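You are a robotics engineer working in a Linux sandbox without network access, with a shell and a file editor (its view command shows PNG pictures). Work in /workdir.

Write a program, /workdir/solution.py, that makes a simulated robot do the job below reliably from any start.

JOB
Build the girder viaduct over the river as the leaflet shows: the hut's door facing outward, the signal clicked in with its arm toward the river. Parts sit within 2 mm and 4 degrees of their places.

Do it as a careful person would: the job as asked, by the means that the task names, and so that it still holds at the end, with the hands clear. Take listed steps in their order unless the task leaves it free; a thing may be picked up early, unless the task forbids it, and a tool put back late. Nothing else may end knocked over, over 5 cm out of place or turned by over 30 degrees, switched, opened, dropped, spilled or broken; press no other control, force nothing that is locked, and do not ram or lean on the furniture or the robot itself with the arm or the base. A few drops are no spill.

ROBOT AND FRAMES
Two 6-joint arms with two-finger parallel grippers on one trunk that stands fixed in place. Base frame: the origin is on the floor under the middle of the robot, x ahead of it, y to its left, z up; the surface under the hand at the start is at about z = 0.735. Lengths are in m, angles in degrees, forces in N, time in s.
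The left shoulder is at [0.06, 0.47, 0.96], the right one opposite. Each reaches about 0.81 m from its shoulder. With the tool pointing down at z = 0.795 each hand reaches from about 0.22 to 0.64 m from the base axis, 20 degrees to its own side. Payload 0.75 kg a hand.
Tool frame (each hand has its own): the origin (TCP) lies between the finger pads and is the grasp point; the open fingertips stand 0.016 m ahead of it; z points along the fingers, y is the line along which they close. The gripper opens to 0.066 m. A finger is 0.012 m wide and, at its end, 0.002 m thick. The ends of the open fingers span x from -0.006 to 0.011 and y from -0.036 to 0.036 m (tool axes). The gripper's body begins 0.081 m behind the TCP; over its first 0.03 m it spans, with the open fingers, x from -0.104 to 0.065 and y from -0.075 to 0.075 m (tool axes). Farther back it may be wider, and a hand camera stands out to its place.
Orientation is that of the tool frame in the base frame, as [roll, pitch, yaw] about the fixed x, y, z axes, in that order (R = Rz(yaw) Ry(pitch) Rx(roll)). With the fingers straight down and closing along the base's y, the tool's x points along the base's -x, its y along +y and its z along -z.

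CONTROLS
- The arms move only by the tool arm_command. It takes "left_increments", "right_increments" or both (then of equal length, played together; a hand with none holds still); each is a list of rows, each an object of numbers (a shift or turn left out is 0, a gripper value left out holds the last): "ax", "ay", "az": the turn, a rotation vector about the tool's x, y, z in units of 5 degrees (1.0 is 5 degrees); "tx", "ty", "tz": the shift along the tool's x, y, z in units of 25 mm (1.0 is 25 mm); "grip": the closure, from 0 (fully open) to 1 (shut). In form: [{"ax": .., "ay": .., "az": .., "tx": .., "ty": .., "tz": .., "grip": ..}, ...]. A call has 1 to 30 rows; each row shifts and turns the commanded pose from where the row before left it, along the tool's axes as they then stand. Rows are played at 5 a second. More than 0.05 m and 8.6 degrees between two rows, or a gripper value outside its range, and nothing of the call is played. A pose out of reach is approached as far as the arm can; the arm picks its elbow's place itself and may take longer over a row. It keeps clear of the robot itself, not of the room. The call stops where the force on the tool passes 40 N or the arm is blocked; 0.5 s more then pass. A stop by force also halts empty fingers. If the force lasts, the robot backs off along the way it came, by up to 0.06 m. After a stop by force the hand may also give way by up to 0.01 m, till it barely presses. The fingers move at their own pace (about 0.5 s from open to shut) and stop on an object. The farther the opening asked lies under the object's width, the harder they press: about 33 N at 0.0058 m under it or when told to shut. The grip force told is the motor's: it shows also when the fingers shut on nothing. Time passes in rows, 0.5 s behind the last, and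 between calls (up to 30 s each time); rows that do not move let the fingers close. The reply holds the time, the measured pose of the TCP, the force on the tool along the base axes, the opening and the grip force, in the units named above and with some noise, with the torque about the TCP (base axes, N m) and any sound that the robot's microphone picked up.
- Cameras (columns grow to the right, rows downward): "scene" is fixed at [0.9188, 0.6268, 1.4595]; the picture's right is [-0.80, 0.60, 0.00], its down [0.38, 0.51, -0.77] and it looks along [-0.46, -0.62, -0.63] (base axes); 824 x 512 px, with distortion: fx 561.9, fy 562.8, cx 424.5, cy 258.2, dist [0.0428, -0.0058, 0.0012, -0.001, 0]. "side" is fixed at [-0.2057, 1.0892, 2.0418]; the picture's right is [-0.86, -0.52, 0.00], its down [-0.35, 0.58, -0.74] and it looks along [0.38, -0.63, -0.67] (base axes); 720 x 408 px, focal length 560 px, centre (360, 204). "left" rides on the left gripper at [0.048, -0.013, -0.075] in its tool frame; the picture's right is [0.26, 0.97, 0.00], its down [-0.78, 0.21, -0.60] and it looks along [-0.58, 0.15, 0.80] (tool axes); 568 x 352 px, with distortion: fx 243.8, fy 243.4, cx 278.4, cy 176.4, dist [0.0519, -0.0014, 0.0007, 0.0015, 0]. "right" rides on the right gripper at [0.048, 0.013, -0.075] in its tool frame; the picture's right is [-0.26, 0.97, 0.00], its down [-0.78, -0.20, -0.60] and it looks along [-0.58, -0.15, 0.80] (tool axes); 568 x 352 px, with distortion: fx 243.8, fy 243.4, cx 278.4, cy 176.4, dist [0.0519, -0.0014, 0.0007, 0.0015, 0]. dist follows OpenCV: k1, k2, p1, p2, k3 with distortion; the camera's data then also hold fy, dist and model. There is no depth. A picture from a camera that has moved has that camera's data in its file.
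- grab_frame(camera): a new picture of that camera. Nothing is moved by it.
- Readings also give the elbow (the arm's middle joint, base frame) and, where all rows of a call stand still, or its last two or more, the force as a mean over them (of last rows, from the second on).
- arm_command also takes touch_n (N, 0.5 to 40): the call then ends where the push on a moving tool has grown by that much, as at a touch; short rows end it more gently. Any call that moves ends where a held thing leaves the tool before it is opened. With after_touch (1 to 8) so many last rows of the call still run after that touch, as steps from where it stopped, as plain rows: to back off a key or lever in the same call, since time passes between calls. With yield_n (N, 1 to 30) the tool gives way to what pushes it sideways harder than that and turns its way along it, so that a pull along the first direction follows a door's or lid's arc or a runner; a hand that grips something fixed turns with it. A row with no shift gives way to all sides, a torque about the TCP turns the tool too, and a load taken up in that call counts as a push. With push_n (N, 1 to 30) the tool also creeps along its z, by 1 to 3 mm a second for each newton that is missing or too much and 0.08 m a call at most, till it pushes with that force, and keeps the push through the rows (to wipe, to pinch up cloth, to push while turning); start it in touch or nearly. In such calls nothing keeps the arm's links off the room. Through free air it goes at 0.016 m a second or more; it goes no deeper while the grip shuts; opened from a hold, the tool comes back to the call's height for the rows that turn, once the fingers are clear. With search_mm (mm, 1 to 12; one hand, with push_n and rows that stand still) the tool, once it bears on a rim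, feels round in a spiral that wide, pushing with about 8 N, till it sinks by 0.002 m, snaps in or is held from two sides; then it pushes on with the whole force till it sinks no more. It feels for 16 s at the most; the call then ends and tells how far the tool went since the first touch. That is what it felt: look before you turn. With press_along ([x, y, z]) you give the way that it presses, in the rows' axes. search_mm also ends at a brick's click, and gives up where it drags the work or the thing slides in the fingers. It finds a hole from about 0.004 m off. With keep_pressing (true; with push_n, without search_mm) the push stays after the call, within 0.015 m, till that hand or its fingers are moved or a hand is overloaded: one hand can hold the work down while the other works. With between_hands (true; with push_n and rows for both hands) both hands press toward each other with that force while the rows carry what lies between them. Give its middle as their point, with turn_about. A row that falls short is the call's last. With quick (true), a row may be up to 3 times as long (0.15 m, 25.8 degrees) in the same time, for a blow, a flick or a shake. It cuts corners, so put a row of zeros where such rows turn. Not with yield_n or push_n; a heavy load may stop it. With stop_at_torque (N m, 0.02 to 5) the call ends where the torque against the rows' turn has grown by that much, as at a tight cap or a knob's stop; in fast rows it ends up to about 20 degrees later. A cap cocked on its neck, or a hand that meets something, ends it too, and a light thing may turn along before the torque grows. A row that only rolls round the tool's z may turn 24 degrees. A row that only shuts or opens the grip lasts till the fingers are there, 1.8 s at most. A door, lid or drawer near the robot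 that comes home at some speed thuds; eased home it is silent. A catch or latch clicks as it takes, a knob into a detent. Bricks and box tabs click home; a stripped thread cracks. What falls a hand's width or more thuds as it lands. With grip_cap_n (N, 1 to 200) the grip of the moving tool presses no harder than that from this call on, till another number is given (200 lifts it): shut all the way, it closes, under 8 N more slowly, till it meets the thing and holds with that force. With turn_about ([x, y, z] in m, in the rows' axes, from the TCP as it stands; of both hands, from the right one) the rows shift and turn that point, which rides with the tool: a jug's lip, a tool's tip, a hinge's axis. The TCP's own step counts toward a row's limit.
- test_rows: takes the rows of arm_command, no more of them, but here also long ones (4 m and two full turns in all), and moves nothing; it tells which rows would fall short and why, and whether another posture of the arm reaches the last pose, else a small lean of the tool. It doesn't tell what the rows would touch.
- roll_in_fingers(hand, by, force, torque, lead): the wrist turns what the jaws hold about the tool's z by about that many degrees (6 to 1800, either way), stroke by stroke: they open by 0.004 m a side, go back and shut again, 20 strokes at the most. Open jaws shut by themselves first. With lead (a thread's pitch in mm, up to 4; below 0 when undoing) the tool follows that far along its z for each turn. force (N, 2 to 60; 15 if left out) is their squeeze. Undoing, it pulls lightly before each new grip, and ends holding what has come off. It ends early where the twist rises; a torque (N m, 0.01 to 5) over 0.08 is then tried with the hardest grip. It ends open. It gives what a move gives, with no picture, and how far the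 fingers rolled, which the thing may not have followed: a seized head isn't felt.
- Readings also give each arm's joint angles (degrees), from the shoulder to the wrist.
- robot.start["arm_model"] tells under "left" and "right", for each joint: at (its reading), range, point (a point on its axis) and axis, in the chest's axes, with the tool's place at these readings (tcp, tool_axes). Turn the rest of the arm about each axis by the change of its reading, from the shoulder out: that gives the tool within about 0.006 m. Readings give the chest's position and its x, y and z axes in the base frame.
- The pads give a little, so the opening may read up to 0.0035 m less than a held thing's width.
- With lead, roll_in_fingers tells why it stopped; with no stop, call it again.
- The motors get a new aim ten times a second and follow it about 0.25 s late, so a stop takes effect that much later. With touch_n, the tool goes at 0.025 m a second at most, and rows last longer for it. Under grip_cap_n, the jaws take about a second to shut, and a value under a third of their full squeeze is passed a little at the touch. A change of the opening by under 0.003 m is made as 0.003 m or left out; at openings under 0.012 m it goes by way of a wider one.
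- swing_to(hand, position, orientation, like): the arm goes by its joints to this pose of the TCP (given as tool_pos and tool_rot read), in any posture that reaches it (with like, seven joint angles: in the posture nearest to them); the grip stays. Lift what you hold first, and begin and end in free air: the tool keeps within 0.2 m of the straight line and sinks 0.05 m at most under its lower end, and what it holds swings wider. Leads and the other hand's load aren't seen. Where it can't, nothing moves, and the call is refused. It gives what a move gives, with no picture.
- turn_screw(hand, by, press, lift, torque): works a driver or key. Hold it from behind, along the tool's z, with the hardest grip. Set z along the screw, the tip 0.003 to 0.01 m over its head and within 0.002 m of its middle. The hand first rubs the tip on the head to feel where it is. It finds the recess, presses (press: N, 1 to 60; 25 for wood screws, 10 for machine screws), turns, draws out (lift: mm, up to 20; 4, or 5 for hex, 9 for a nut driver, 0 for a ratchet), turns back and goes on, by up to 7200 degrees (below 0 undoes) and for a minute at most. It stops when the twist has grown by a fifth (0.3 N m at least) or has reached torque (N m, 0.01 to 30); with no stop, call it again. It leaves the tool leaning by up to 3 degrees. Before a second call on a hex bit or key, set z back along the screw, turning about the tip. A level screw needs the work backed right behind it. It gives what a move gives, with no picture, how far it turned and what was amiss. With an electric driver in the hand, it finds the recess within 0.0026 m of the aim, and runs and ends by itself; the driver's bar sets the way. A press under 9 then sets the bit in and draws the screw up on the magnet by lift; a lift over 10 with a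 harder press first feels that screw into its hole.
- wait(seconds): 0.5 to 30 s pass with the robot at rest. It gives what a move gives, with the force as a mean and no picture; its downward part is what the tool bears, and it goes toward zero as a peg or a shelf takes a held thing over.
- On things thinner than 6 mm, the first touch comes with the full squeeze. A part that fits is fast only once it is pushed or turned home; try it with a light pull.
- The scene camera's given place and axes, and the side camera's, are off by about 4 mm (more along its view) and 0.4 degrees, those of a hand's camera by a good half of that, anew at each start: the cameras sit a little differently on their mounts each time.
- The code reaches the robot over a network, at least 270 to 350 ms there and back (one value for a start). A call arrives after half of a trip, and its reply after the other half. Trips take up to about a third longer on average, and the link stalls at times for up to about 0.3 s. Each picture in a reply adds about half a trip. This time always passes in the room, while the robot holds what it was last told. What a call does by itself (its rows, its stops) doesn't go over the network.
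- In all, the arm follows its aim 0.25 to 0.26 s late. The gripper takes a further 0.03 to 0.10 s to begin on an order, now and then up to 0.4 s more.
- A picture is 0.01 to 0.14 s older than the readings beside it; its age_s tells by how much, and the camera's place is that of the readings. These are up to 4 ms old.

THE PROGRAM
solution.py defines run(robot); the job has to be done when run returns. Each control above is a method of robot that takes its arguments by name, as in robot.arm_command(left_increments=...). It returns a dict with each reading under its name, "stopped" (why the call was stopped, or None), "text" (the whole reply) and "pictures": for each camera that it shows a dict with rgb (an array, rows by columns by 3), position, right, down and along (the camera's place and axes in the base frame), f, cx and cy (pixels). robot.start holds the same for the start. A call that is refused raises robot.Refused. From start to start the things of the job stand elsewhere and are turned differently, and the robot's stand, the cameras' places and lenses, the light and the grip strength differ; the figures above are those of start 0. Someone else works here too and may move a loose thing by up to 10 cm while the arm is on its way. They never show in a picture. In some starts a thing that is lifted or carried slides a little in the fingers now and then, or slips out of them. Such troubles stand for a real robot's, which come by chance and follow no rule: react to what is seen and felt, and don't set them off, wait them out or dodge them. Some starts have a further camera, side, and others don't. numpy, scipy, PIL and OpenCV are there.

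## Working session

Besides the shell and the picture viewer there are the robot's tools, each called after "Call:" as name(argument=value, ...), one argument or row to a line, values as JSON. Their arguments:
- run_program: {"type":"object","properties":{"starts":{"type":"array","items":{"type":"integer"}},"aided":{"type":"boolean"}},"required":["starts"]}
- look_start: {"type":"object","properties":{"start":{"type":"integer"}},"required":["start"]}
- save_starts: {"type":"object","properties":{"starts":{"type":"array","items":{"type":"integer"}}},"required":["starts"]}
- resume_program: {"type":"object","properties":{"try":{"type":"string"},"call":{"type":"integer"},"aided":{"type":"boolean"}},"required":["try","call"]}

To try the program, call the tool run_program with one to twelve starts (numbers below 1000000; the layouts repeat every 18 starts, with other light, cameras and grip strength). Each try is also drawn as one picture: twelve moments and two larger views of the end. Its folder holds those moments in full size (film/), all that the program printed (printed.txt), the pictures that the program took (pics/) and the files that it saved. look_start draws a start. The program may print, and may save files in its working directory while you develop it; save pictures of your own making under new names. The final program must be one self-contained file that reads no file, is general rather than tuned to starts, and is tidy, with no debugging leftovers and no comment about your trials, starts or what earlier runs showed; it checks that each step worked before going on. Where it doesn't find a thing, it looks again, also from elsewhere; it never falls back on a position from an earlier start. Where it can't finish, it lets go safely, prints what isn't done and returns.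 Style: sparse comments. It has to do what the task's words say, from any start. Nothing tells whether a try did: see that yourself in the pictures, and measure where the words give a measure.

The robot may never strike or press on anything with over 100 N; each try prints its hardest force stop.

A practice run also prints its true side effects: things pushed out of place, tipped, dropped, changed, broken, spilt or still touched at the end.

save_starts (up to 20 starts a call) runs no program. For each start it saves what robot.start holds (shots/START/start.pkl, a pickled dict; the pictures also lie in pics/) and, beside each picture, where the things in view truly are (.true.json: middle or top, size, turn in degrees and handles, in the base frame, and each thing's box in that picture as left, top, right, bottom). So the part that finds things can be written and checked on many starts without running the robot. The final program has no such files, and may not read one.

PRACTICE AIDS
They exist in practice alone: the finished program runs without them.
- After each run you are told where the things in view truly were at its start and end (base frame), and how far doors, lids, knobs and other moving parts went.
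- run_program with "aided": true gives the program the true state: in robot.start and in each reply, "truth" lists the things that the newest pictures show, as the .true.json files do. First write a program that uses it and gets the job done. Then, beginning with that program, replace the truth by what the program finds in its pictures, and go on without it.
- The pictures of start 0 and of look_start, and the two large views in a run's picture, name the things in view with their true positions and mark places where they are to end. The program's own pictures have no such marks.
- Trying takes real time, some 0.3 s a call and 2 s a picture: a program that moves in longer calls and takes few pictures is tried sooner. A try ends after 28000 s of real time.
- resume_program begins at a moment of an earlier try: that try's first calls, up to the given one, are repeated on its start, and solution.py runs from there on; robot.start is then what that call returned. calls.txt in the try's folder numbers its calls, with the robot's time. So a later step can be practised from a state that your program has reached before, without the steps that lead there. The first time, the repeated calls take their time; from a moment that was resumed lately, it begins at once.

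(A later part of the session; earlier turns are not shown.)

```bash
cd /workdir && sed -n 460,860p solution.py
```

```text
def given_pose(picture):
    return frame(squared(np.c_[picture["right"], picture["down"], picture["along"]]),
                 np.array(picture["position"]) * 1000)


class View:
    """An undistorted picture with the pose of its camera."""

    def __init__(self, picture):
        rgb = np.asarray(picture["rgb"])
        self.pose = given_pose(picture)
        self.f = picture["f"]
        self.centre = np.array([picture["cx"], picture["cy"]]) - 0.5
        self.size = np.array(rgb.shape[1::-1])
        given = np.array([[self.f, 0, self.centre[0]], [0, picture.get("fy", self.f), self.centre[1]], [0, 0, 1]])
        ideal = given.copy()
        ideal[1, 1] = self.f
        u, v = cv2.initUndistortRectifyMap(given, np.array(picture.get("dist", np.zeros(5)), float), None, ideal,
                                           tuple(map(int, self.size)), cv2.CV_32FC1)
        self.rgb = cv2.remap(rgb.astype(np.float32), u, v, cv2.INTER_CUBIC, borderMode=cv2.BORDER_REPLICATE)
        self.valid = (u > 3) & (u < self.size[0] - 4) & (v > 4) & (v < self.size[1] - 4)
        self.grain = np.median(np.linalg.norm((self.rgb[::4, 2::2] - self.rgb[::4, :-2:2]) @ CHANNELS.T, axis=2))
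        self.distances, self.maps = None, {}
        self.camera, self.joints, self.arms = None, None, []  # what took it, and how the arms stood then

    def rays(self, pixels):
        return np.c_[(pixels - self.centre) / self.f, np.ones(len(pixels))]

    def project(self, points):
        local = (points - self.pose[:3, 3]) @ self.pose[:3, :3]
        depth = local[..., 2]
        return local[..., :2] / np.maximum(depth, 1e-3)[..., None] * self.f + self.centre, depth

    def index(self, pixels):
        """Rows and columns of these pixels, kept within the picture."""
        return (np.clip(pixels[..., 1] + 0.5, 0, self.size[1] - 1).astype(int),
                np.clip(pixels[..., 0] + 0.5, 0, self.size[0] - 1).astype(int))

    def shows(self, pixels):
        return self.valid[self.index(pixels)]

    def colours(self, pixels):
        flat = pixels.reshape(len(pixels), -1, 2).astype(np.float32)
        return cv2.remap(self.rgb, flat, None, cv2.INTER_LINEAR,
                         borderMode=cv2.BORDER_REPLICATE).reshape(pixels.shape[:-1] + (3,))

    def edge_map(self, width):
        """For each direction, how near each pixel is to an edge, less what clutter gives by chance."""
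        if self.distances is None:
            smooth = cv2.GaussianBlur(self.rgb, (0, 0), 0.7) @ CHANNELS.T
            gain = 110 / (cv2.GaussianBlur(smooth[..., 0], (0, 0), 2) + 25)[..., None]
            gx, gy = (cv2.Sobel(smooth, cv2.CV_32F, *d) * gain for d in ((1, 0), (0, 1)))
            angle = 0.5 * np.arctan2(2 * (gx * gy).sum(2), (gx * gx - gy * gy).sum(2))
            size = np.sqrt((gx * gx + gy * gy).sum(2))
            edge = cv2.Canny((size * np.cos(angle)).astype(np.int16), (size * np.sin(angle)).astype(np.int16),
                             20, 42, L2gradient=True) > 0
            edge &= self.valid
            turn = angle / np.pi * BINS
            self.distances = np.array([8 * cv2.distanceTransform(
                (~(edge & (np.abs((turn - k + BINS / 2) % BINS - BINS / 2) < 0.95))).astype(np.uint8), cv2.DIST_L2, 3)
                for k in range(BINS)]).clip(0, 255).astype(np.uint8)
        if width not in self.maps:
            near = np.float32(100 * np.exp(-0.5 * (np.arange(256) / 8 / width) ** 2))[self.distances]
            span = int(6 * width + 9)
            self.maps[width] = np.array([np.rint(m - 0.7 * cv2.blur(m, (span, span))) for m in near], np.int8) * self.valid
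        return self.maps[width]


class Edges:
    """The points on a posed model's edges that a view should show."""

    def __init__(self, stage, model, T):
        view = self.view = stage.view
        X = apply(T, model.points)
        pixel, depth = view.project(X)
        tangent = view.project(X + 0.05 * model.along @ T[:3, :3].T)[0] - pixel
        scale = np.linalg.norm(tangent, axis=1) / 0.05 + 1e-6
        stride = np.ceil(SPACING / (scale * model.step)).astype(int)
        k = np.nonzero((depth > 20) & view.shows(pixel) & (model.rank % stride == stride // 2)
                       & (model.to_end * scale > 1.2))[0]
        normal = unit(tangent[k] @ [[0, 1], [-1, 0]])
        taps = pixel[k] + np.array([0, -0.9, 0.9, -2.4, 2.4])[:, None, None] * normal
        hit, solid, side = stage.cast(taps.reshape(-1, 2))
        hit, tones = hit.reshape(5, -1), stage.tones(solid, side).reshape(5, -1, 3)
        known = solid.reshape(5, -1) >= 0
        clear = (hit[0] > depth[k] - 0.4) & (hit[1:].min(0) > depth[k] * 0.955 - 2)
        clean = (np.abs(tones[1] - tones[3]).max(1) < 0.03) & (np.abs(tones[2] - tones[4]).max(1) < 0.03)
        face = np.where(solid >= 0, solid * 6 + side, -1).reshape(5, -1)
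        ok = clear & (face[1] != face[2])
        k = self.index = k[ok]
        self.points, self.pixel, self.normal, self.depth = X[k], pixel[k], normal[ok], depth[k]
        self.line = model.line[k]
        self.step = (tones[2] - tones[1])[ok]
        self.known = (known[1] & known[2])[ok]
        self.clean = clean[ok]
        self.contrast = np.where(self.known, np.clip(np.linalg.norm(self.step * (1, 2, 2), axis=1) / 0.3, 0.3, 1), 0.7)
        self.bin = np.round(np.arctan2(self.normal[:, 1], self.normal[:, 0]) / np.pi * BINS).astype(int) % BINS
        slope = np.c_[self.normal, -(self.normal * (self.pixel - view.centre)).sum(1) / view.f]
        pull = slope * (view.f / self.depth)[:, None] @ view.pose[:3, :3].T
        self.jacobian = np.c_[pull, np.cross(self.points - T[:3, 3], pull)]

    def __len__(self):
        return len(self.index)

    def measure(self, reach):
        """Finds up to three likely edges across each point: their offsets in pixels, and their credit."""
        self.found, self.credit = np.zeros((2, len(self), 3))
        if not len(self):
            return self
        s = np.arange(-reach - 2, reach + 2.1, 0.5)
        across = self.pixel[:, None] + s[:, None] * self.normal[:, None]
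        tangent = self.normal[:, None] @ [[0, 1], [-1, 0]]
        profile = sum(self.view.colours(across + a * tangent) for a in (-1.2, 0, 1.2)) / 3
        slope = (profile[:, 3:-1] + 0.7 * profile[:, 4:] - profile[:, 1:-3] - 0.7 * profile[:, :-4]) @ CHANNELS.T
        size = np.linalg.norm(slope, axis=2)
        before, at, after = size[:, 1:-3], size[:, 2:-2], size[:, 3:-1]
        where = s[4:-4] + 0.25 * (before - after) / np.minimum(before + after - 2 * at, -1e-6)
        tone = tone_of(profile)
        step = tone[:, 7:-1] - tone[:, 1:-7]
        strength = (at / np.hypot(0.05 * (profile[:, 4:-4].mean(2) + 25), 2.2 * self.view.grain)) ** 3
        wanted = 0.8 * self.step[:, None]
        slack = np.array([0.25, 0.06, 0.07]) + 0.45 * np.abs(wanted) + 0.1 * np.abs(step[..., :1])
        agree = np.where(self.known[:, None], np.exp(-0.3 * (((step - wanted) / slack) ** 2).sum(2)), 0.6)
        credit = (at >= before) * (at > after) * strength / (1 + strength) * (0.08 + 0.92 * agree)
        credit *= self.view.shows(across[:, 4:-4])
        best = np.argsort(-credit, 1)[:, :3]
        self.credit = np.take_along_axis(credit, best, 1)
        self.found = np.take_along_axis(where, best, 1) * (self.credit > 0)
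        return self

    def match(self, shift, width):
        """Weight and mean offset of the found edges, given how far each point is thought to have moved."""
        odds = self.credit * np.exp(-0.5 * ((self.found - shift[:, None]) / width) ** 2)
        total = odds.sum(1)
        return total / (total + 0.15), (odds * self.found).sum(1) / (total + 1e-12)

    def precision(self, weight, width):
        """Weights for a least-squares fit; the points of one edge share their errors."""
        count = np.bincount(self.line, weight, 1)[self.line]
        shared = 0.12 ** 2 + (0.08 * self.view.f / self.depth) ** 2 + np.where(self.clean, 0, 0.3 ** 2)
        return weight / (0.3 * width ** 2 + 0.05 + 0.5 * count * shared)

    def information(self, shift, width):
        weight, target = self.match(shift, width)
        return self.precision(weight, width), target

    def support(self, shift):
        """The share of the expected edges that is there."""
        return self.match(shift, 0.8)[0] @ self.contrast / (self.contrast.sum() + 2)


def sweep(groups, origin, cov, rng, count=700):
    """Random search for the nudge about origin that best lays edge points on the pictures' edges."""
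    root = np.linalg.cholesky(cov + 1e-12 * np.eye(6))
    sets, wander = [], []
    for e in groups:
        if len(e):
            k = rng.permutation(len(e))[:max(8, int(330 * len(e) / sum(map(len, groups))))]
            arm = e.points[k] - origin
            moved = e.points[k] + 0.01 * (root.T[:, None, :3] + np.cross(root.T[:, None, 3:], arm))
            slope = ((e.view.project(moved)[0] - e.pixel[k]) / 0.01).reshape(6, -1).astype(np.float32)
            sets.append((e, k, slope))
            wander.append(slope)
    wander = np.concatenate(wander, 1)
    metric = 2 * wander @ wander.T / wander.shape[1]
    mass = sum(e.contrast[k].sum() for e, k, _ in sets)
    tries = rng.standard_normal((3 * count, 6)) * 1.2
    tries[0] = 0
    widths = [w for w in (6, 6, 3, 3) if np.trace(metric) > 1.5 * w * w] + [1.5, 1.5, 1.5]
    for n, width in enumerate(widths):
        score = -0.002 * (tries ** 2).sum(1)
        for e, k, slope in sets:
            rows, cols = e.view.index(np.float32(e.pixel[k]) + (np.float32(tries) @ slope).reshape(len(tries), -1, 2))
            score += e.view.edge_map(width)[e.bin[k], rows, cols] @ e.contrast[k] / (100 * mass)
        order = np.argsort(-score)[:250]
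        peaks = [order[0]]
        for i in order:
            d = tries[peaks] - tries[i]
            if len(peaks) < 14 and np.einsum("ni,ij,nj->n", d, metric, d).min() > (0.9 * width) ** 2:
                peaks.append(i)
        if n == len(widths) - 1:
            return tries[peaks] @ root.T, score[peaks]
        jitter = np.linalg.cholesky(np.linalg.inv(1.5 * np.eye(6) + metric / (0.55 * width) ** 2))
        parents = np.array(peaks)[(rng.random(count) ** 2 * len(peaks)).astype(int)]
        steps = rng.standard_normal((count, 6)) @ jitter.T * rng.uniform(0.3, 1.2, (count, 1))
        tries = np.r_[tries[peaks], tries[parents] + steps]


# ---------------------------------------------------------------- arms

ELBOW, FORE, REACH = np.array([60.0, 0.0, 300.0]), 300.0, 199.7  # shoulder to elbow, to wrist, to the TCP
UPPER = np.linalg.norm(ELBOW)
KINK = np.arctan2(ELBOW[0], ELBOW[2])
LOWEST = np.array([-100, -60, 23, -150, 15, -171]) * DEG  # clear of the stops and of the singular postures
HIGHEST = np.array([100, 68.5, 152, 150, 122, 171]) * DEG
OPEN = 66.0
PINCH = np.array([3.4, 0, 15.0])  # where the fingers bear on a part, in the tool's frame
STICTION = np.array([0.15, 0.7, 0.3, 0.3, 0.3, 0.3]) * DEG  # how far a joint trails its command
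SAG = np.array([0, -0.35, 0, 0, 0, 0]) * DEG
STIFFNESS = np.array([60, 260, 160, 25, 85, 25]) * 1000  # N mm to the radian


def chain(q):
    """Frames of the upper arm, the forearm, the wrist and the tool, seen from the shoulder."""
    upper = rot(2, q[..., 0]) @ rot(1, q[..., 1])
    fore = upper @ rot(1, q[..., 2] - np.pi / 2)
    wrist = fore @ rot(0, q[..., 3])
    tool = wrist @ rot(1, q[..., 4]) @ rot(0, q[..., 5]) @ rot(1, np.pi / 2)
    elbow = upper @ ELBOW
    centre = elbow + FORE * fore[..., 0]
    return (frame(upper @ rot(1, KINK - np.pi / 2)), frame(fore, elbow), frame(wrist, centre),
            frame(tool, centre + REACH * tool[..., 2]))


def forward(q):
    return chain(q)[3]


def inverse(T):
    """Joint angles for tool poses seen from the shoulder; beyond its reach the elbow comes out straight."""
    w = T[..., :3, 3] - REACH * T[..., :3, 2]
    d = np.clip(np.linalg.norm(w, axis=-1), 20, UPPER + FORE - 1e-6)
    waist = np.arctan2(w[..., 1], w[..., 0])
    lean = np.arctan2(np.hypot(w[..., 0], w[..., 1]), w[..., 2])
    shoulder = lean - np.arccos((UPPER ** 2 + d * d - FORE ** 2) / (2 * UPPER * d)) - KINK
    elbow = np.pi + KINK - np.arccos((UPPER ** 2 + FORE ** 2 - d * d) / (2 * UPPER * FORE))
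    M = np.swapaxes(rot(2, waist) @ rot(1, shoulder + elbow - np.pi / 2), -1, -2) @ T[..., :3, :3] @ rot(1, -np.pi / 2)
    return np.stack([waist, shoulder, elbow, np.arctan2(M[..., 1, 0], -M[..., 2, 0]),
                     np.arccos(np.clip(M[..., 0, 0], -1, 1)), np.arctan2(M[..., 0, 1], M[..., 0, 2])], -1)


def leeway(q):
    """How far the joints are from the ends of their useful ranges."""
    return np.minimum(q - LOWEST, HIGHEST - q).min(-1)


def bent(q, least=LOWEST[2]):
    """These postures, drawn in toward the shoulder where the elbow is straighter than this."""
    return q + np.maximum(least - q[..., 2:3], 0) * (0, -0.5, 1, 0, -0.5, 0)


def limited(q):
    return np.clip(bent(q), LOWEST, HIGHEST)


class Rigid:
    """An estimated pose: in the base frame, or in the tool frame of the arm that carries it."""

    def __init__(self, local, arm=None):
        self.local, self.arm, self.slot = local, arm, None

    @property
    def pose(self):
        return self.arm.pose() @ self.local if self.arm else self.local


class Arm:
    """What an arm's motors read, what they were told, and how the true arm differs from that."""

    def __init__(self, hand, start):
        self.hand = hand
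        self.shoulder = 1000 * (np.array(start["chest position"]) + start["arm_model"][hand]["point"][1])
        self.base = Rigid(frame(None, self.shoulder))
        self.bias, self.slack = np.zeros((2, 6))
        self.slot = self.held = self.gripped = None
        self.free = True  # not pressed off its aim by a touch
        self.dip = 0  # how far it is about to go down, which the other arm has to allow for
        self.read(start)
        self.aim = self.arrival = self.joints  # arrival: as the last move ended, before the joints crept on
        self.drag = np.zeros(6)  # the friction that each joint has taken up, from -1 to 1
        self.camera = Rigid(inv(self.pose()) @ given_pose(start["pictures"][hand]), self)

    def read(self, reply):
        R = Rotation.from_euler("xyz", reply[self.hand + "_tool_rot"], degrees=True).as_matrix()
        self.joints = inverse(frame(R, 1000 * np.array(reply[self.hand + "_tool_pos"]) - self.shoulder))
        self.width = 1000 * reply[self.hand + "_width"]

    def frames(self, q=None):
        return [self.base.local @ T for T in chain((self.joints if q is None else q) + self.bias + self.slack)]

    def pose(self, q=None):
        return self.frames(q)[3]

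    def solve(self, T):
        return inverse(inv(self.base.local) @ T) - self.bias - self.slack

    def jacobian(self):
        upper, fore, wrist, tool = self.frames()
        axes = np.array([self.base.local[:3, 2], upper[:3, 1], fore[:3, 1], fore[:3, 0], wrist[:3, 1], tool[:3, 2]])
        pivots = np.array([T[:3, 3] for T in (upper, upper, fore, wrist, wrist, wrist)])
        return np.r_[np.cross(axes, tool[:3, 3] - pivots).T, axes.T]

    def solids(self, own_view=False):
        upper, fore, _, tool = self.frames()
        posed = [(FINGERS[s], tool @ frame(None, (0, s * self.width / 2, 0))) for s in SIDES]
        return posed if own_view else posed + [(PALMS[self.hand], tool), (FOREARM, fore), (UPPER_ARM, upper)]


# ---------------------------------------------------------------- the world, as a Kalman filter

SLACK = np.array([0.03, 0.03, 0.04, 0.06, 0.06, 0.1]) * DEG
SEEN, SURE = 0.42, 0.55  # shares of its edges that a thing must show to be followed, and to be relied on
ENOUGH = 9  # edge points needed to tell either way
PLAY = {kind: spread((0.6, 0.6, 0.25), (0.4, 0.4, 0.6)) if "deck" in kind else spread((0.4, 0.4, 0.2), (0.6, 0.6, 0.4))
        if "girder" in kind else spread(0.18, (0.2, 0.2, 0.5)) for kind in KIT}  # of a part in its seat


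class Body(Rigid):
    def __init__(self, kind, local=None, arm=None, model=None):
        super().__init__(local, arm)
        self.kind, self.model = kind, model or MODELS[kind]
        self.step = None  # of the leaflet, once it is built in
        self.last = None  # where it was when it went missing
        self.unwanted = False  # to be laid aside
        self.vetted, self.hemmed = np.zeros(3), False  # where it lay when last vetted, and if the work would wall it in there
        self.failures, self.excused = [], 0
        self.misses = 0  # pictures in a row that did not show it where it is thought to be
        self.suspect = False  # built in, but a picture has spoken against that since it was last verified
        self.eyes = []  # where it was last looked at from
        self.support = None  # in the last picture, if that could tell


class World:
    """Estimates the arms' errors, the cameras' places and the things' poses together."""

    def __init__(self, start):
        self.rng = np.random.default_rng(0)
        self.P = np.zeros((0, 0))
        self.rigids = []
        self.arms = {hand: Arm(hand, start) for hand in HANDS}
        self.cameras, self.jaws = {}, {}
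        for hand, arm in self.arms.items():
            arm.slot = self.extend(np.diag(np.r_[np.array([1, 1, 1, 3, 3, 4.5]) * DEG, SLACK] ** 2))
            self.add(arm.base, spread((8, 8, 3), (0.4, 0.4, 0.1)))
            self.cameras[hand] = self.add(arm.camera, self.mounting(arm.camera, 2, 0.25))
            self.jaws[hand] = [self.add(Body("finger", T, arm, FINGERS[s]), spread(0.25, 0.5))
                               for s in SIDES for T in [frame(None, (0, s * arm.width / 2, 0))]]
        for name in set(start["pictures"]) - set(HANDS):
            camera = Rigid(given_pose(start["pictures"][name]))
            self.cameras[name] = self.add(camera, self.mounting(camera, 4, 0.45))
        self.prior = self.P.copy()
        self.river, self.board = (self.add(Body(kind), np.zeros((6, 6))) for kind in ("river scene", "board"))
        self.parts = [self.add(Body(kind), np.zeros((6, 6))) for kind, count in KIT.items() for _ in range(count)]

    @staticmethod
    def mounting(camera, mm, deg):
        turn = twice(camera.local[:3, :3])
        return turn @ spread((mm, mm, 2 * mm), deg) @ turn.T

    def extend(self, cov):
        n = len(self.P)
        self.P = np.pad(self.P, (0, len(cov)))
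        self.P[n:, n:] = cov
        return slice(n, len(self.P))

    def add(self, rigid, cov):
        rigid.slot = self.extend(cov)
        self.rigids.append(rigid)
        return rigid

    def bodies(self):
        return [b for b in [self.river, self.board] + self.parts if b.local is not None]

    def still_life(self, without=()):
        posed = [(b.model, b.pose) for b in self.bodies() if not b.arm and b not in without]
        return posed + ([] if self.board.local is None else [(MODELS["leaflet"], self.board.pose)])

    def moving(self, camera):
        posed = [(b.model, b.pose) for b in self.parts if b.arm]
        return posed + [solid for hand, arm in self.arms.items() for solid in arm.solids(hand == camera)]

    def tool_motion(self, arm):
        A = np.zeros((6, len(self.P)))
        A[:, arm.slot] = np.tile(arm.jacobian(), 2)
        A[:, arm.base.slot] = carry(arm.pose()[:3, 3] - arm.base.local[:3, 3])
        return A

    def motion(self, rigid):
        """The nudge of this pose for each change of the state."""
        A, turn = np.zeros((6, len(self.P))), np.eye(6)
        if rigid.arm:
            tool = rigid.arm.pose()
            A, turn = carry(rigid.pose[:3, 3] - tool[:3, 3]) @ self.tool_motion(rigid.arm), twice(tool[:3, :3])
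        A[:, rigid.slot] = turn
        return A

    def relative(self, rigid, other):
        return self.motion(rigid) - carry(rigid.pose[:3, 3] - other.pose[:3, 3]) @ self.motion(other)

    def doubt(self, body):
        """How far this body's ends may be from where they are thought to be, against the river scene."""
        A = self.relative(body, self.river)
        variance = np.diag(A @ self.P @ A.T)
        return np.sqrt(variance[:3].sum() + variance[3:].sum() * min(body.model.radius, 60) ** 2 / 2)

    def shift(self, dx):
        for arm in self.arms.values():
            arm.bias, arm.slack = np.array([arm.bias, arm.slack]) + dx[arm.slot].reshape(2, 6)
        for rigid in self.rigids:
            if rigid.local is not None:
                rigid.local = nudged(rigid.local, dx[rigid.slot])
```

```bash
cd /workdir && sed -n 860,1300p solution.py
```

```text
                rigid.local = nudged(rigid.local, dx[rigid.slot])

    def redefine(self, rigid, A, cov):
        """Makes this pose's error A times the state's, plus fresh noise."""
        F = np.eye(len(self.P))
        F[rigid.slot] = A
        self.P = F @ self.P @ F.T
        self.P[rigid.slot, rigid.slot] += cov

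    def put(self, body, pose, cov, beside=None):
        body.local, body.arm = pose, None
        A = carry(pose[:3, 3] - beside.pose[:3, 3]) @ self.motion(beside) if beside else 0
        self.redefine(body, A, cov)

    def loosen(self, body, mm, deg):
        """Allows for a slide and a turn of about this much; a held part turns most easily about the pinch."""
        if body.arm:
            C, twist = carry(body.local[:3, 3] - PINCH), min(deg / 4, 1)
            self.P[body.slot, body.slot] += C @ spread((mm, min(mm / 4, 0.4), mm), (twist, deg, twist)) @ C.T
        else:
            self.P[body.slot, body.slot] += spread((mm, mm, mm / 2), (deg / 2, deg / 2, deg))

    def misfit(self, body, step):
        """How far a part is off this step's place, 1 being as much as is safe, and the nearest right pose."""
        kind, place = LEAFLET[step]
        seats = self.river.pose @ place @ TWINS[kind]
        offsets = [offset(T, body.pose) for T in seats]
        errors = [max(np.linalg.norm(d[:3]) / 1.8, np.linalg.norm(d[3:]) / (3.5 * DEG)) for d in offsets]
        return min(errors), seats[np.argmin(errors)]

    def settle(self, body, kept):
        """Draws a built part toward its seat, in which it has a little play."""
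        seat = self.misfit(body, body.step)[1]
        body.local = nudged(seat, kept * offset(seat, body.local))
        A = self.motion(body) - (1 - kept) * self.relative(body, self.river)
        self.redefine(body, A, (1 - kept ** 2) * PLAY[body.kind])

    def lose(self, body):
        body.last, body.step, body.misses, body.unwanted = body.pose[:3, 3], None, 0, False
        if body.arm:
            body.arm.held = None
        body.local = body.arm = None

    def attach(self, body, arm, grasp):
        """Notes that the fingers have centred and squared this part."""
        local = inv(arm.pose()) @ body.pose
        if body.arm:
            body.arm.held = None
        pinch = apply(local @ grasp, PINCH[None])[0]
        turn = np.cross(local[:3, :3] @ grasp[:3, 1], (0, 1, 0))
        C = carry(local[:3, 3] - pinch)
        body.local, body.arm = nudged(local, C @ np.r_[0, -pinch[1], 0, turn]), arm
        arm.held, arm.gripped = body, arm.width
        self.redefine(body, 0, C @ spread((1, 0.5, 1), (1.5, 2, 1)) @ C.T)

    def jolt(self):
        """Allows for the board having been pushed a little, with all that is on it."""
        G = np.zeros((len(self.P), 6))
        for body in self.bodies():
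            if not body.arm:
                G[body.slot] = carry(body.pose[:3, 3] - self.river.pose[:3, 3])
        self.P += G @ spread((1.5, 1.5, 0), (0, 0, 0.2)) @ G.T

    def read(self, reply):
        """Takes in the motors' readings; what is loose in a joint changes as that joint moves."""
        for arm in self.arms.values():
            before = arm.joints
            arm.read(reply)
            kept = np.exp(-np.abs(arm.joints - before) / (25 * DEG))
            k = np.arange(arm.slot.start + 6, arm.slot.stop)
            self.P[k] *= kept[:, None]
            self.P[:, k] *= kept
            self.P[k, k] += SLACK ** 2 * (1 - kept ** 2)
            arm.slack = arm.slack * kept

    def sight(self, view, camera, bodies):
        eye = self.cameras[camera]
        view.pose = eye.pose
        stage = Stage(view, self.still_life() + self.moving(camera))
        seen = [(b, Edges(stage, b.model, b.pose)) for b in bodies]
        return [(b, edges, self.relative(b, eye)) for b, edges in seen if len(edges) > 2]

    def fit(self, sightings, total, widths):
        """The change of state that fits these edges, when the state has already been changed by total."""
        dx, H = np.zeros(len(self.P)), 0
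        for width in widths:
            H, g = np.zeros_like(self.P), np.zeros(len(self.P))
            for _, edges, A in sightings:
                weight, target = edges.information(edges.jacobian @ (A @ dx), width)
                own = edges.jacobian.T @ (edges.jacobian * weight[:, None])
                blunt = np.linalg.inv(np.eye(6) + own @ spread(0.04, 0.03))
                H += A.T @ (blunt @ own @ A)
                g += A.T @ (blunt @ (edges.jacobian.T @ (weight * target)))
            dx = np.linalg.solve(np.eye(len(H)) + self.P @ H, self.P @ g - total)
        return dx, H

    def track(self, view, camera, bodies, least=SEEN):
        """Fits these bodies to a picture; tells the share of their edges found, or None if too few are in view."""
        sightings = self.sight(view, camera, bodies)
        if sum(edges.contrast.sum() for _, edges, _ in sightings) < ENOUGH:
            return None
        body, edges, A = max(sightings, key=lambda s: len(s[1]))
        cov = A @ self.P @ A.T + spread(0.01, 0.01)
        wander = np.sqrt(np.mean(np.concatenate([((e.jacobian @ (B @ self.P @ B.T)) * e.jacobian).sum(1)
                                                 for _, e, B in sightings])))
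        starts = [np.zeros(6)]
        if wander > 1.1:
            starts = sweep([s[1] for s in sightings], body.pose[:3, 3], cov, self.rng)[0][:3]
        results = []
        for d in starts:
            total = self.P @ A.T @ np.linalg.solve(cov, d)
            self.shift(total)
            for reach, widths in ((4, (1.8, 1.4, 1.1)), (2.5, (1, 0.8, 0.7)))[int(wander < 0.5):]:
                seen = [(b, e.measure(reach), B) for b, e, B in self.sight(view, camera, bodies)]
                dx, H = self.fit(seen, total, widths)
                self.shift(dx)
                total = total + dx
            shares = np.array([(e.support(e.jacobian @ (B @ dx)), e.contrast.sum()) for _, e, B in seen]).reshape(-1, 2)
            share = shares[:, 0] @ shares[:, 1] / (shares[:, 1].sum() + 1e-9)
            strain = (A @ total) @ np.linalg.solve(cov, A @ total)
            results.append((share - 0.002 * strain, share, total, H, seen, shares))
            self.shift(-total)
        _, share, total, H, seen, shares = max(results, key=lambda r: r[0])
        for (b, _, _), (own, mass) in zip(seen, shares):
            b.support = own if mass >= ENOUGH else None
        if share >= max(least, SURE * (wander > 10)):  # a wide search always finds something
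            self.shift(total)
            self.P = np.linalg.solve(np.eye(len(H)) + self.P @ H, self.P)
            self.P = (self.P + self.P.T) / 2
        view.pose = self.cameras[camera].pose
        return share

    def observe(self, view, camera, focus=None):
        """Takes in a picture: first the things that are well known, then the others one by one."""
        bodies = self.bodies()
        for b in bodies:
            b.support = None
            if b.step is not None:
                self.settle(b, 0.9)
            elif b is not self.river:
                self.loosen(b, 0.02, 0.02)
        firm = [b for b in bodies if not b.arm and self.doubt(b) < 1]
        share = self.track(view, camera, firm)
        if self.river.support is not None and share < SURE:
            share = self.relearn(view, camera, firm, share)
        for b in bodies:
            if b not in firm:
                self.track(view, camera, [b])
        for b in self.parts:
            if b.local is not None and b.support is not None and camera in HANDS:
                self.question(view, camera, b, b is focus)
                b.suspect |= b.step is not None and (share or 0) > 0.6 and self.amiss(b)

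    def relearn(self, view, camera, bodies, share):
        """Drops what was learnt of a camera and its arm if the picture then fits much better; gives the share that holds."""
        eye, kept = self.cameras[camera], (self.P.copy(), [b.support for b in bodies])
        for slot in [eye.slot] + ([eye.arm.slot, eye.arm.base.slot] if eye.arm else []):
            self.P[slot], self.P[:, slot] = 0, 0
            self.P[slot, slot] = self.prior[slot, slot]
        learnt = np.zeros(len(self.P))
        if eye.arm:
            learnt[eye.arm.slot] = np.r_[eye.arm.bias, eye.arm.slack]
        self.shift(-learnt)
        least = max(share + 0.15, 0.62)
        anew = self.track(view, camera, bodies, least) or 0
        if anew >= least:
            return anew
        self.shift(learnt)
        self.P, view.pose = kept[0], eye.pose
        for body, support in zip(bodies, kept[1]):
            body.support = support
        return share

    def amiss(self, body):
        """Whether the last picture spoke against this built part sitting in its place."""
        return body.misses > 0 or self.misfit(body, body.step)[0] > 0.75

    def question(self, view, camera, body, keenly):
        """Tries other poses for a part that does not show well, and counts the pictures that speak against it."""
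        built, odd = body.step is not None, False
        if body.support < ((0.4, 0.62), (0.5, 0.8))[built][keenly]:
            odd = self.rethink(view, camera, body, body.local, 0.15 - keenly * (0.05 if built else 0.1), keenly)
        if keenly and body.kind == "hut":
            odd |= self.rethink(view, camera, body, body.local @ frame(rot(2, np.pi)), 0.03)
        if keenly and body.arm:
            for turn in np.outer((15, 30, 45, 60, 80), SIDES).ravel():
                if body.support < SURE:
                    R = rot(1, turn * DEG)
                    self.rethink(view, camera, body, frame(R, PINCH - R @ PINCH) @ body.local, 0.1)
        if keenly and not built and "deck" in body.kind:
            self.count_sleepers(view, camera, body)
        body.misses = body.misses + 1 if body.support < 0.33 or odd and (built or not keenly) else 0

    def count_sleepers(self, view, camera, body):
        """Shifts a deck along itself if its pattern has been matched one sleeper off."""
        support, shares = body.support, []
        guesses = body.local @ frame(None, np.outer((0, -PITCH, PITCH), (1, 0, 0)))
        for body.local in guesses:
            shares.append(self.track(view, camera, [body], np.inf) or 0)
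        k = np.argmax(np.add(shares, (0.004, 0, 0)))
        body.local, body.support = guesses[k], shares[k] if k else support
        if k:
            self.loosen(body, 0.5, 0.5)

    def rethink(self, view, camera, body, guess, gain, adopt=True):
        """Tells whether another pose near the guess fits the picture better by this much; a loose part may adopt it."""
        before = self.P.copy(), body.local, body.support
        least = max(body.support + gain, SURE)
        body.local = guess
        self.loosen(body, 5, 12 if body.arm else 6)
        better = (self.track(view, camera, [body], least) or 0) >= least and body.support is not None
        if body.step is not None:
            better = better and self.misfit(body, body.step)[0] > 1.1
        if body.step is not None or not (better and adopt):
            self.P, body.local, body.support = before
        return better


# ---------------------------------------------------------------- free space

CELL, CORNER, CELLS = 1.5, np.array([0.0, -900.0]), (732, 1200)
MARGINS = np.array([1.5, 3, 6, 12, 24, 48])
HEADROOM = np.array([0.8, 2, 5, 10, 20, 40])


def studs(solids, spacing):
    """Points on the faces of these solids, about so far apart."""
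    points = []
    for v in solids:
        sizes = [np.linalg.norm(v[EDGES[k:k + 4, 0]] - v[EDGES[k:k + 4, 1]], axis=1).max() for k in (0, 4, 8)]
        t = np.array(list(itertools.product(*(np.linspace(0, 1, int(size / spacing) + 2) for size in sizes))))
        t = t[(t % 1 == 0).any(1)]
        points.append(np.where(CORNERS, t[:, None], 1 - t[:, None]).prod(2) @ v)
    points = np.concatenate(points)
    return points[np.unique(np.round(points / (0.4 * spacing)), axis=0, return_index=True)[1]]


def depth_in(solids, points):
    """How deep each point lies in these solids; outside, at most minus its distance."""
    normals, offsets = planes_of(solids)
    flat = points.reshape(-1, 3)
    depth = np.full(len(flat), -1e9)
    for n, d in zip(normals, offsets):
        depth = np.maximum(depth, (d - flat @ n.T).min(1))
    return depth.reshape(points.shape[:-1])


FINGER_STUDS = {s: (studs(FINGERS[s].solids[:1], 5), studs(FINGERS[s].solids[1:], 11)) for s in SIDES}
PALM_STUDS = {hand: studs(PALMS[hand].solids, 17) for hand in HANDS}
PART_STUDS = {kind: studs(MODELS[kind].solids, 8) for kind in KIT}
PADDED = {  # what is thin enough to pass between these points
    MODELS["signal"]: Model([(box(16, 16, (0, 118)), "black"), (box((-28, 13), (-9, 4), (90, 102)), "black")])}


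def probe(hand, width, load=None):
    """Points of a gripper and of its load in the tool's frame, and the number of the margin that each needs."""
    groups = [(points + (0, s * width / 2, 0), level) for s in SIDES for level, points in enumerate(FINGER_STUDS[s])]
    groups.append((PALM_STUDS[hand], 2))
    if load is not None:
        groups.append((apply(load[1], PART_STUDS[load[0]]), 0))
    return np.concatenate([g[0] for g in groups]), np.concatenate([np.full(len(g[0]), g[1]) for g in groups])


def stamp(height, model, T):
    normals = model.normals @ T[:3, :3].T
    for corners, n, d in zip(apply(T, model.solids), normals, model.offsets + normals @ T[:3, 3]):
        low = np.clip((corners.min(0)[:2] - CORNER) / CELL - 1, 0, CELLS).astype(int)
        high = np.clip((corners.max(0)[:2] - CORNER) / CELL + 2, 0, CELLS).astype(int)
        x, y = (CORNER[k] + CELL * (np.arange(low[k], high[k]) + 0.5) for k in (0, 1))
        up = np.where(np.abs(n[:, 2]) < 1e-3, 1e-3, n[:, 2])
        d = d + 0.5 * (1 - np.abs(up))
        z = ((d[:, None] - n[:, :1] * x)[:, :, None] - (n[:, 1:2] * y)[:, None]) / up[:, None, None]
        top = np.minimum(z[up > 0].min(0), corners[:, 2].max())
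        patch = height[low[0]:high[0], low[1]:high[1]]
        np.maximum(patch, np.where(top >= z[up < 0].max(0), top, 0), out=patch)


class Terrain:
    """The height of all that is on the table, widened by each of the margins."""

    def __init__(self, ground, posed):
        height = ground.copy()
        for model, T in posed:
            stamp(height, PADDED.get(model, model), T)
        self.bare, layers = height, []
        for grow in np.diff(np.r_[0, MARGINS]) / CELL:
            shape = (cv2.MORPH_ELLIPSE, (int(2 * grow) + 1,) * 2) if grow < 5 else (cv2.MORPH_RECT, (int(1.8 * grow) | 1,) * 2)
            layers.append(cv2.dilate(layers[-1] if layers else height, cv2.getStructuringElement(*shape)))
        self.layers = np.array(layers)

    @staticmethod
    def cells(points):
        return tuple(np.clip((points[..., k] - CORNER[k]) / CELL, 0, CELLS[k] - 1).astype(int) for k in (0, 1))

    def room(self, poses, points, levels):
        """How far these points could sink at each pose before one of them comes within its margin of something."""
        levels = np.minimum(levels, len(MARGINS) - 1)
        points = apply(np.float32(poses), np.float32(points))
        return (points[..., 2] - HEADROOM[levels] - self.layers[(levels, *self.cells(points))]).min(-1)


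# ---------------------------------------------------------------- moving and looking

ROW = ("tx", "ty", "tz", "ax", "ay", "az")
PARKED = np.array([0, -25, 100, 0, 80, 0]) * DEG


class Trouble(Exception):
    """A step could not be done as planned."""


def eased(count):
    return (1 - np.cos(np.pi * np.arange(1, count + 1) / count)) / 2


def pace(a, b):
    """Rows needed between two postures at a moderate speed."""
    T = forward(a + (b - a) * np.linspace(0, 1, 5)[:, None])
    length = np.linalg.norm(np.diff(T[:, :3, 3], axis=0), axis=1).max()
    angle = np.linalg.norm(logm(np.swapaxes(T[:-1, :3, :3], 1, 2) @ T[1:, :3, :3]), axis=1).max()
    return int(max(4 * length / 18, 4 * angle / (4 * DEG), np.abs(b - a).max() / (6 * DEG))) + 2


def joined(postures):
    return np.concatenate([a + (b - a) * eased(pace(a, b))[:, None] for a, b in zip(postures, postures[1:])])


class Rig:
    """Drives the arms and takes the pictures, keeping the world's estimate up to date."""

    def __init__(self, robot):
        self.robot, self.world = robot, World(robot.start)
        self.arms = self.world.arms
        self.lenses = {hand: View(robot.start["pictures"][hand]) for hand in HANDS}
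        self.spotter, self.snapped = None, False
        self.clock = 0
        self.clutter = self.fixtures = np.full(CELLS, TABLE, np.float32)
        self.fixtures[:int(170 / CELL)] = 850  # the robot's own stand
        for arm in self.arms.values():
            stamp(self.fixtures, COLUMN, frame(None, arm.shoulder))

    def other(self, arm):
        return self.arms[HANDS[arm.hand == "left"]]

    def terrain(self, without=()):
        return Terrain(self.clutter, self.world.still_life(without))

    def read(self, reply):
        self.world.read(reply)
        self.clock = reply.get("clock", self.clock)
        heard = str(reply.get("heard"))
        self.snapped = (self.snapped or "snap" in heard or "click" in heard) and "pop" not in heard
        for arm in self.arms.values():
            if arm.held and arm.width < arm.gripped / 2:
                kind = arm.held.kind
                self.world.lose(arm.held)
                raise Trouble("the %s slipped out of the %s hand" % (kind, arm.hand))

    def command(self, arm, aims, grip=None):
        """Plays these joint aims, one to a row."""
        aims = bent(aims, LOWEST[2] - 2 * DEG)
        for first in range(0, len(aims), 30):
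            poses = forward(np.r_[[arm.aim], aims[first:first + 30]])
            rows = [dict(zip(ROW, np.r_[D[:3, 3] / 25, logm(D[:3, :3]) / (5 * DEG)].tolist()))
                    for D in inv(poses[:-1]) @ poses[1:]]
            if grip is not None:
                rows[0]["grip"] = float(np.clip(1 - grip / OPEN, 0, 1))
            try:
                reply = self.robot.arm_command(**{arm.hand + "_increments": rows})
            except self.robot.Refused as refusal:
                raise Trouble("the %s arm refuses: %s" % (arm.hand, refusal))
            why = reply["stopped"] or ("out of reach" if "out of reach" in reply["text"] else None)
            try:
                self.read(reply)
            finally:
                arm.aim, arm.arrival = aims[first:first + 30][-1], arm.joints
                if why:
                    arm.aim, arm.drag = arm.joints, -SAG / STICTION
            if why:
                self.world.jolt()
                raise Trouble("the %s arm stopped: %s" % (arm.hand, why))

    def aims_for(self, arm, postures):
        """Aims that lead through these postures, making up for the friction of each joint that turns back."""
        if arm.free:
            arm.aim = arm.arrival + SAG + STICTION * arm.drag
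        aims, arm.free = [], True
        for step, q in zip(np.diff(np.r_[[arm.joints], postures], axis=0), postures):
            arm.drag = np.clip(arm.drag + np.clip(step / (0.03 * DEG), -1, 1), -1, 1)
            aims.append(q + SAG + STICTION * arm.drag)
        return np.array(aims)

    def follow(self, arm, postures, grip=None):
        self.command(arm, self.aims_for(arm, postures), grip)

    def blocked(self, arm, postures, terrain, shape, extra, least=0):
        """For each posture, whether the arm comes nearer to something than its margins allow, raised by extra and to least."""
        _, fore, _, tool = arm.frames(postures)
        extra, least = (np.broadcast_to(n, len(postures))[:, None] for n in (extra, least))
        bad = terrain.room(tool, shape[0], np.maximum(shape[1] + extra, least)) < 0
        axis = np.linspace(0, FORE, 6)[:, None] * (1, 0, 0)
        bad |= terrain.room(fore, axis, np.full(6, 5)) < 0
        if arm.held:  # keep it over the table, in case it should fall
            bad |= (apply(inv(self.world.board.pose), tool[:, :3, 3])[:, 1] < -205) & (extra[:, 0] > 2)
        other = self.other(arm)
        theirs = other.solids() + ([(other.held.model, other.held.pose)] if other.held else [])
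        theirs = np.concatenate([apply(T, model.solids) for model, T in theirs])
        theirs = np.r_[theirs, theirs - other.dip * UP] if other.dip else theirs
        mine = np.concatenate([apply(tool, shape[0][::5]), apply(fore, axis)], 1)
        near = ((mine > theirs.min((0, 1)) - 70) & (mine < theirs.max((0, 1)) + 70)).all(2)
        slack = np.full(near.shape, -1e9)
        slack[near] = depth_in(theirs, mine[near])
        slack[:, -6:] += 35
        return bad | (slack.max(1) > -3 - 9 * extra[:, 0])

    def route(self, arm, goal, terrain, shape):
        """The postures of a short way to the goal that keeps well clear of things, and more closely near its ends."""
        ends = arm.pose(np.array([arm.joints, goal]))

        def clear(a, b, most):
            q = a + (b - a) * np.linspace(0, 1, 3 * pace(a, b))[:, None]
            away = np.linalg.norm((arm.pose(q)[:, None] - ends) * (42, 42, 42, 1), axis=(2, 3)).min(1)
            q, away = q[away > 5], away[away > 5]
            extra, least = np.searchsorted((14, 30, 55), away), np.searchsorted((6, 12, 21, 38), away)
            return not self.blocked(arm, q, terrain, shape, np.minimum(extra, most[0]), np.minimum(least, most[1])).any()

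        def exits(q, T, most):
            inward = unit((arm.base.local[:3, 3] - T[:3, 3]) * (1, 1, 0))
            moves = [h * UP + d * inward - b * T[:3, 2] for h in (0, 25, 55, 100, 160, 240)
                     for d, b in ((0, 0), (0, 45), (70, 0), (160, 0))][1:]
            postures = limited(arm.solve(np.array([shifted(T, m) for m in moves])))
            return [q] + [p for p in postures if clear(q, p, most)]

        for most in ((3, 4), (3, 3), (3, 0), (2, 0), (1, 0), (0, 0)):
            if clear(arm.joints, goal, most):
                return [arm.joints, goal]
            pairs = list(itertools.product(exits(arm.joints, ends[0], most), exits(goal, ends[1], most)))
            ways = np.array([(arm.joints, a, b, goal) for a, b in pairs])
            lengths = np.linalg.norm(np.diff(arm.pose(ways)[..., :3, 3], axis=1), axis=2).sum(1)
            for way in ways[np.argsort(lengths)]:
                if clear(way[1], way[2], most):
```

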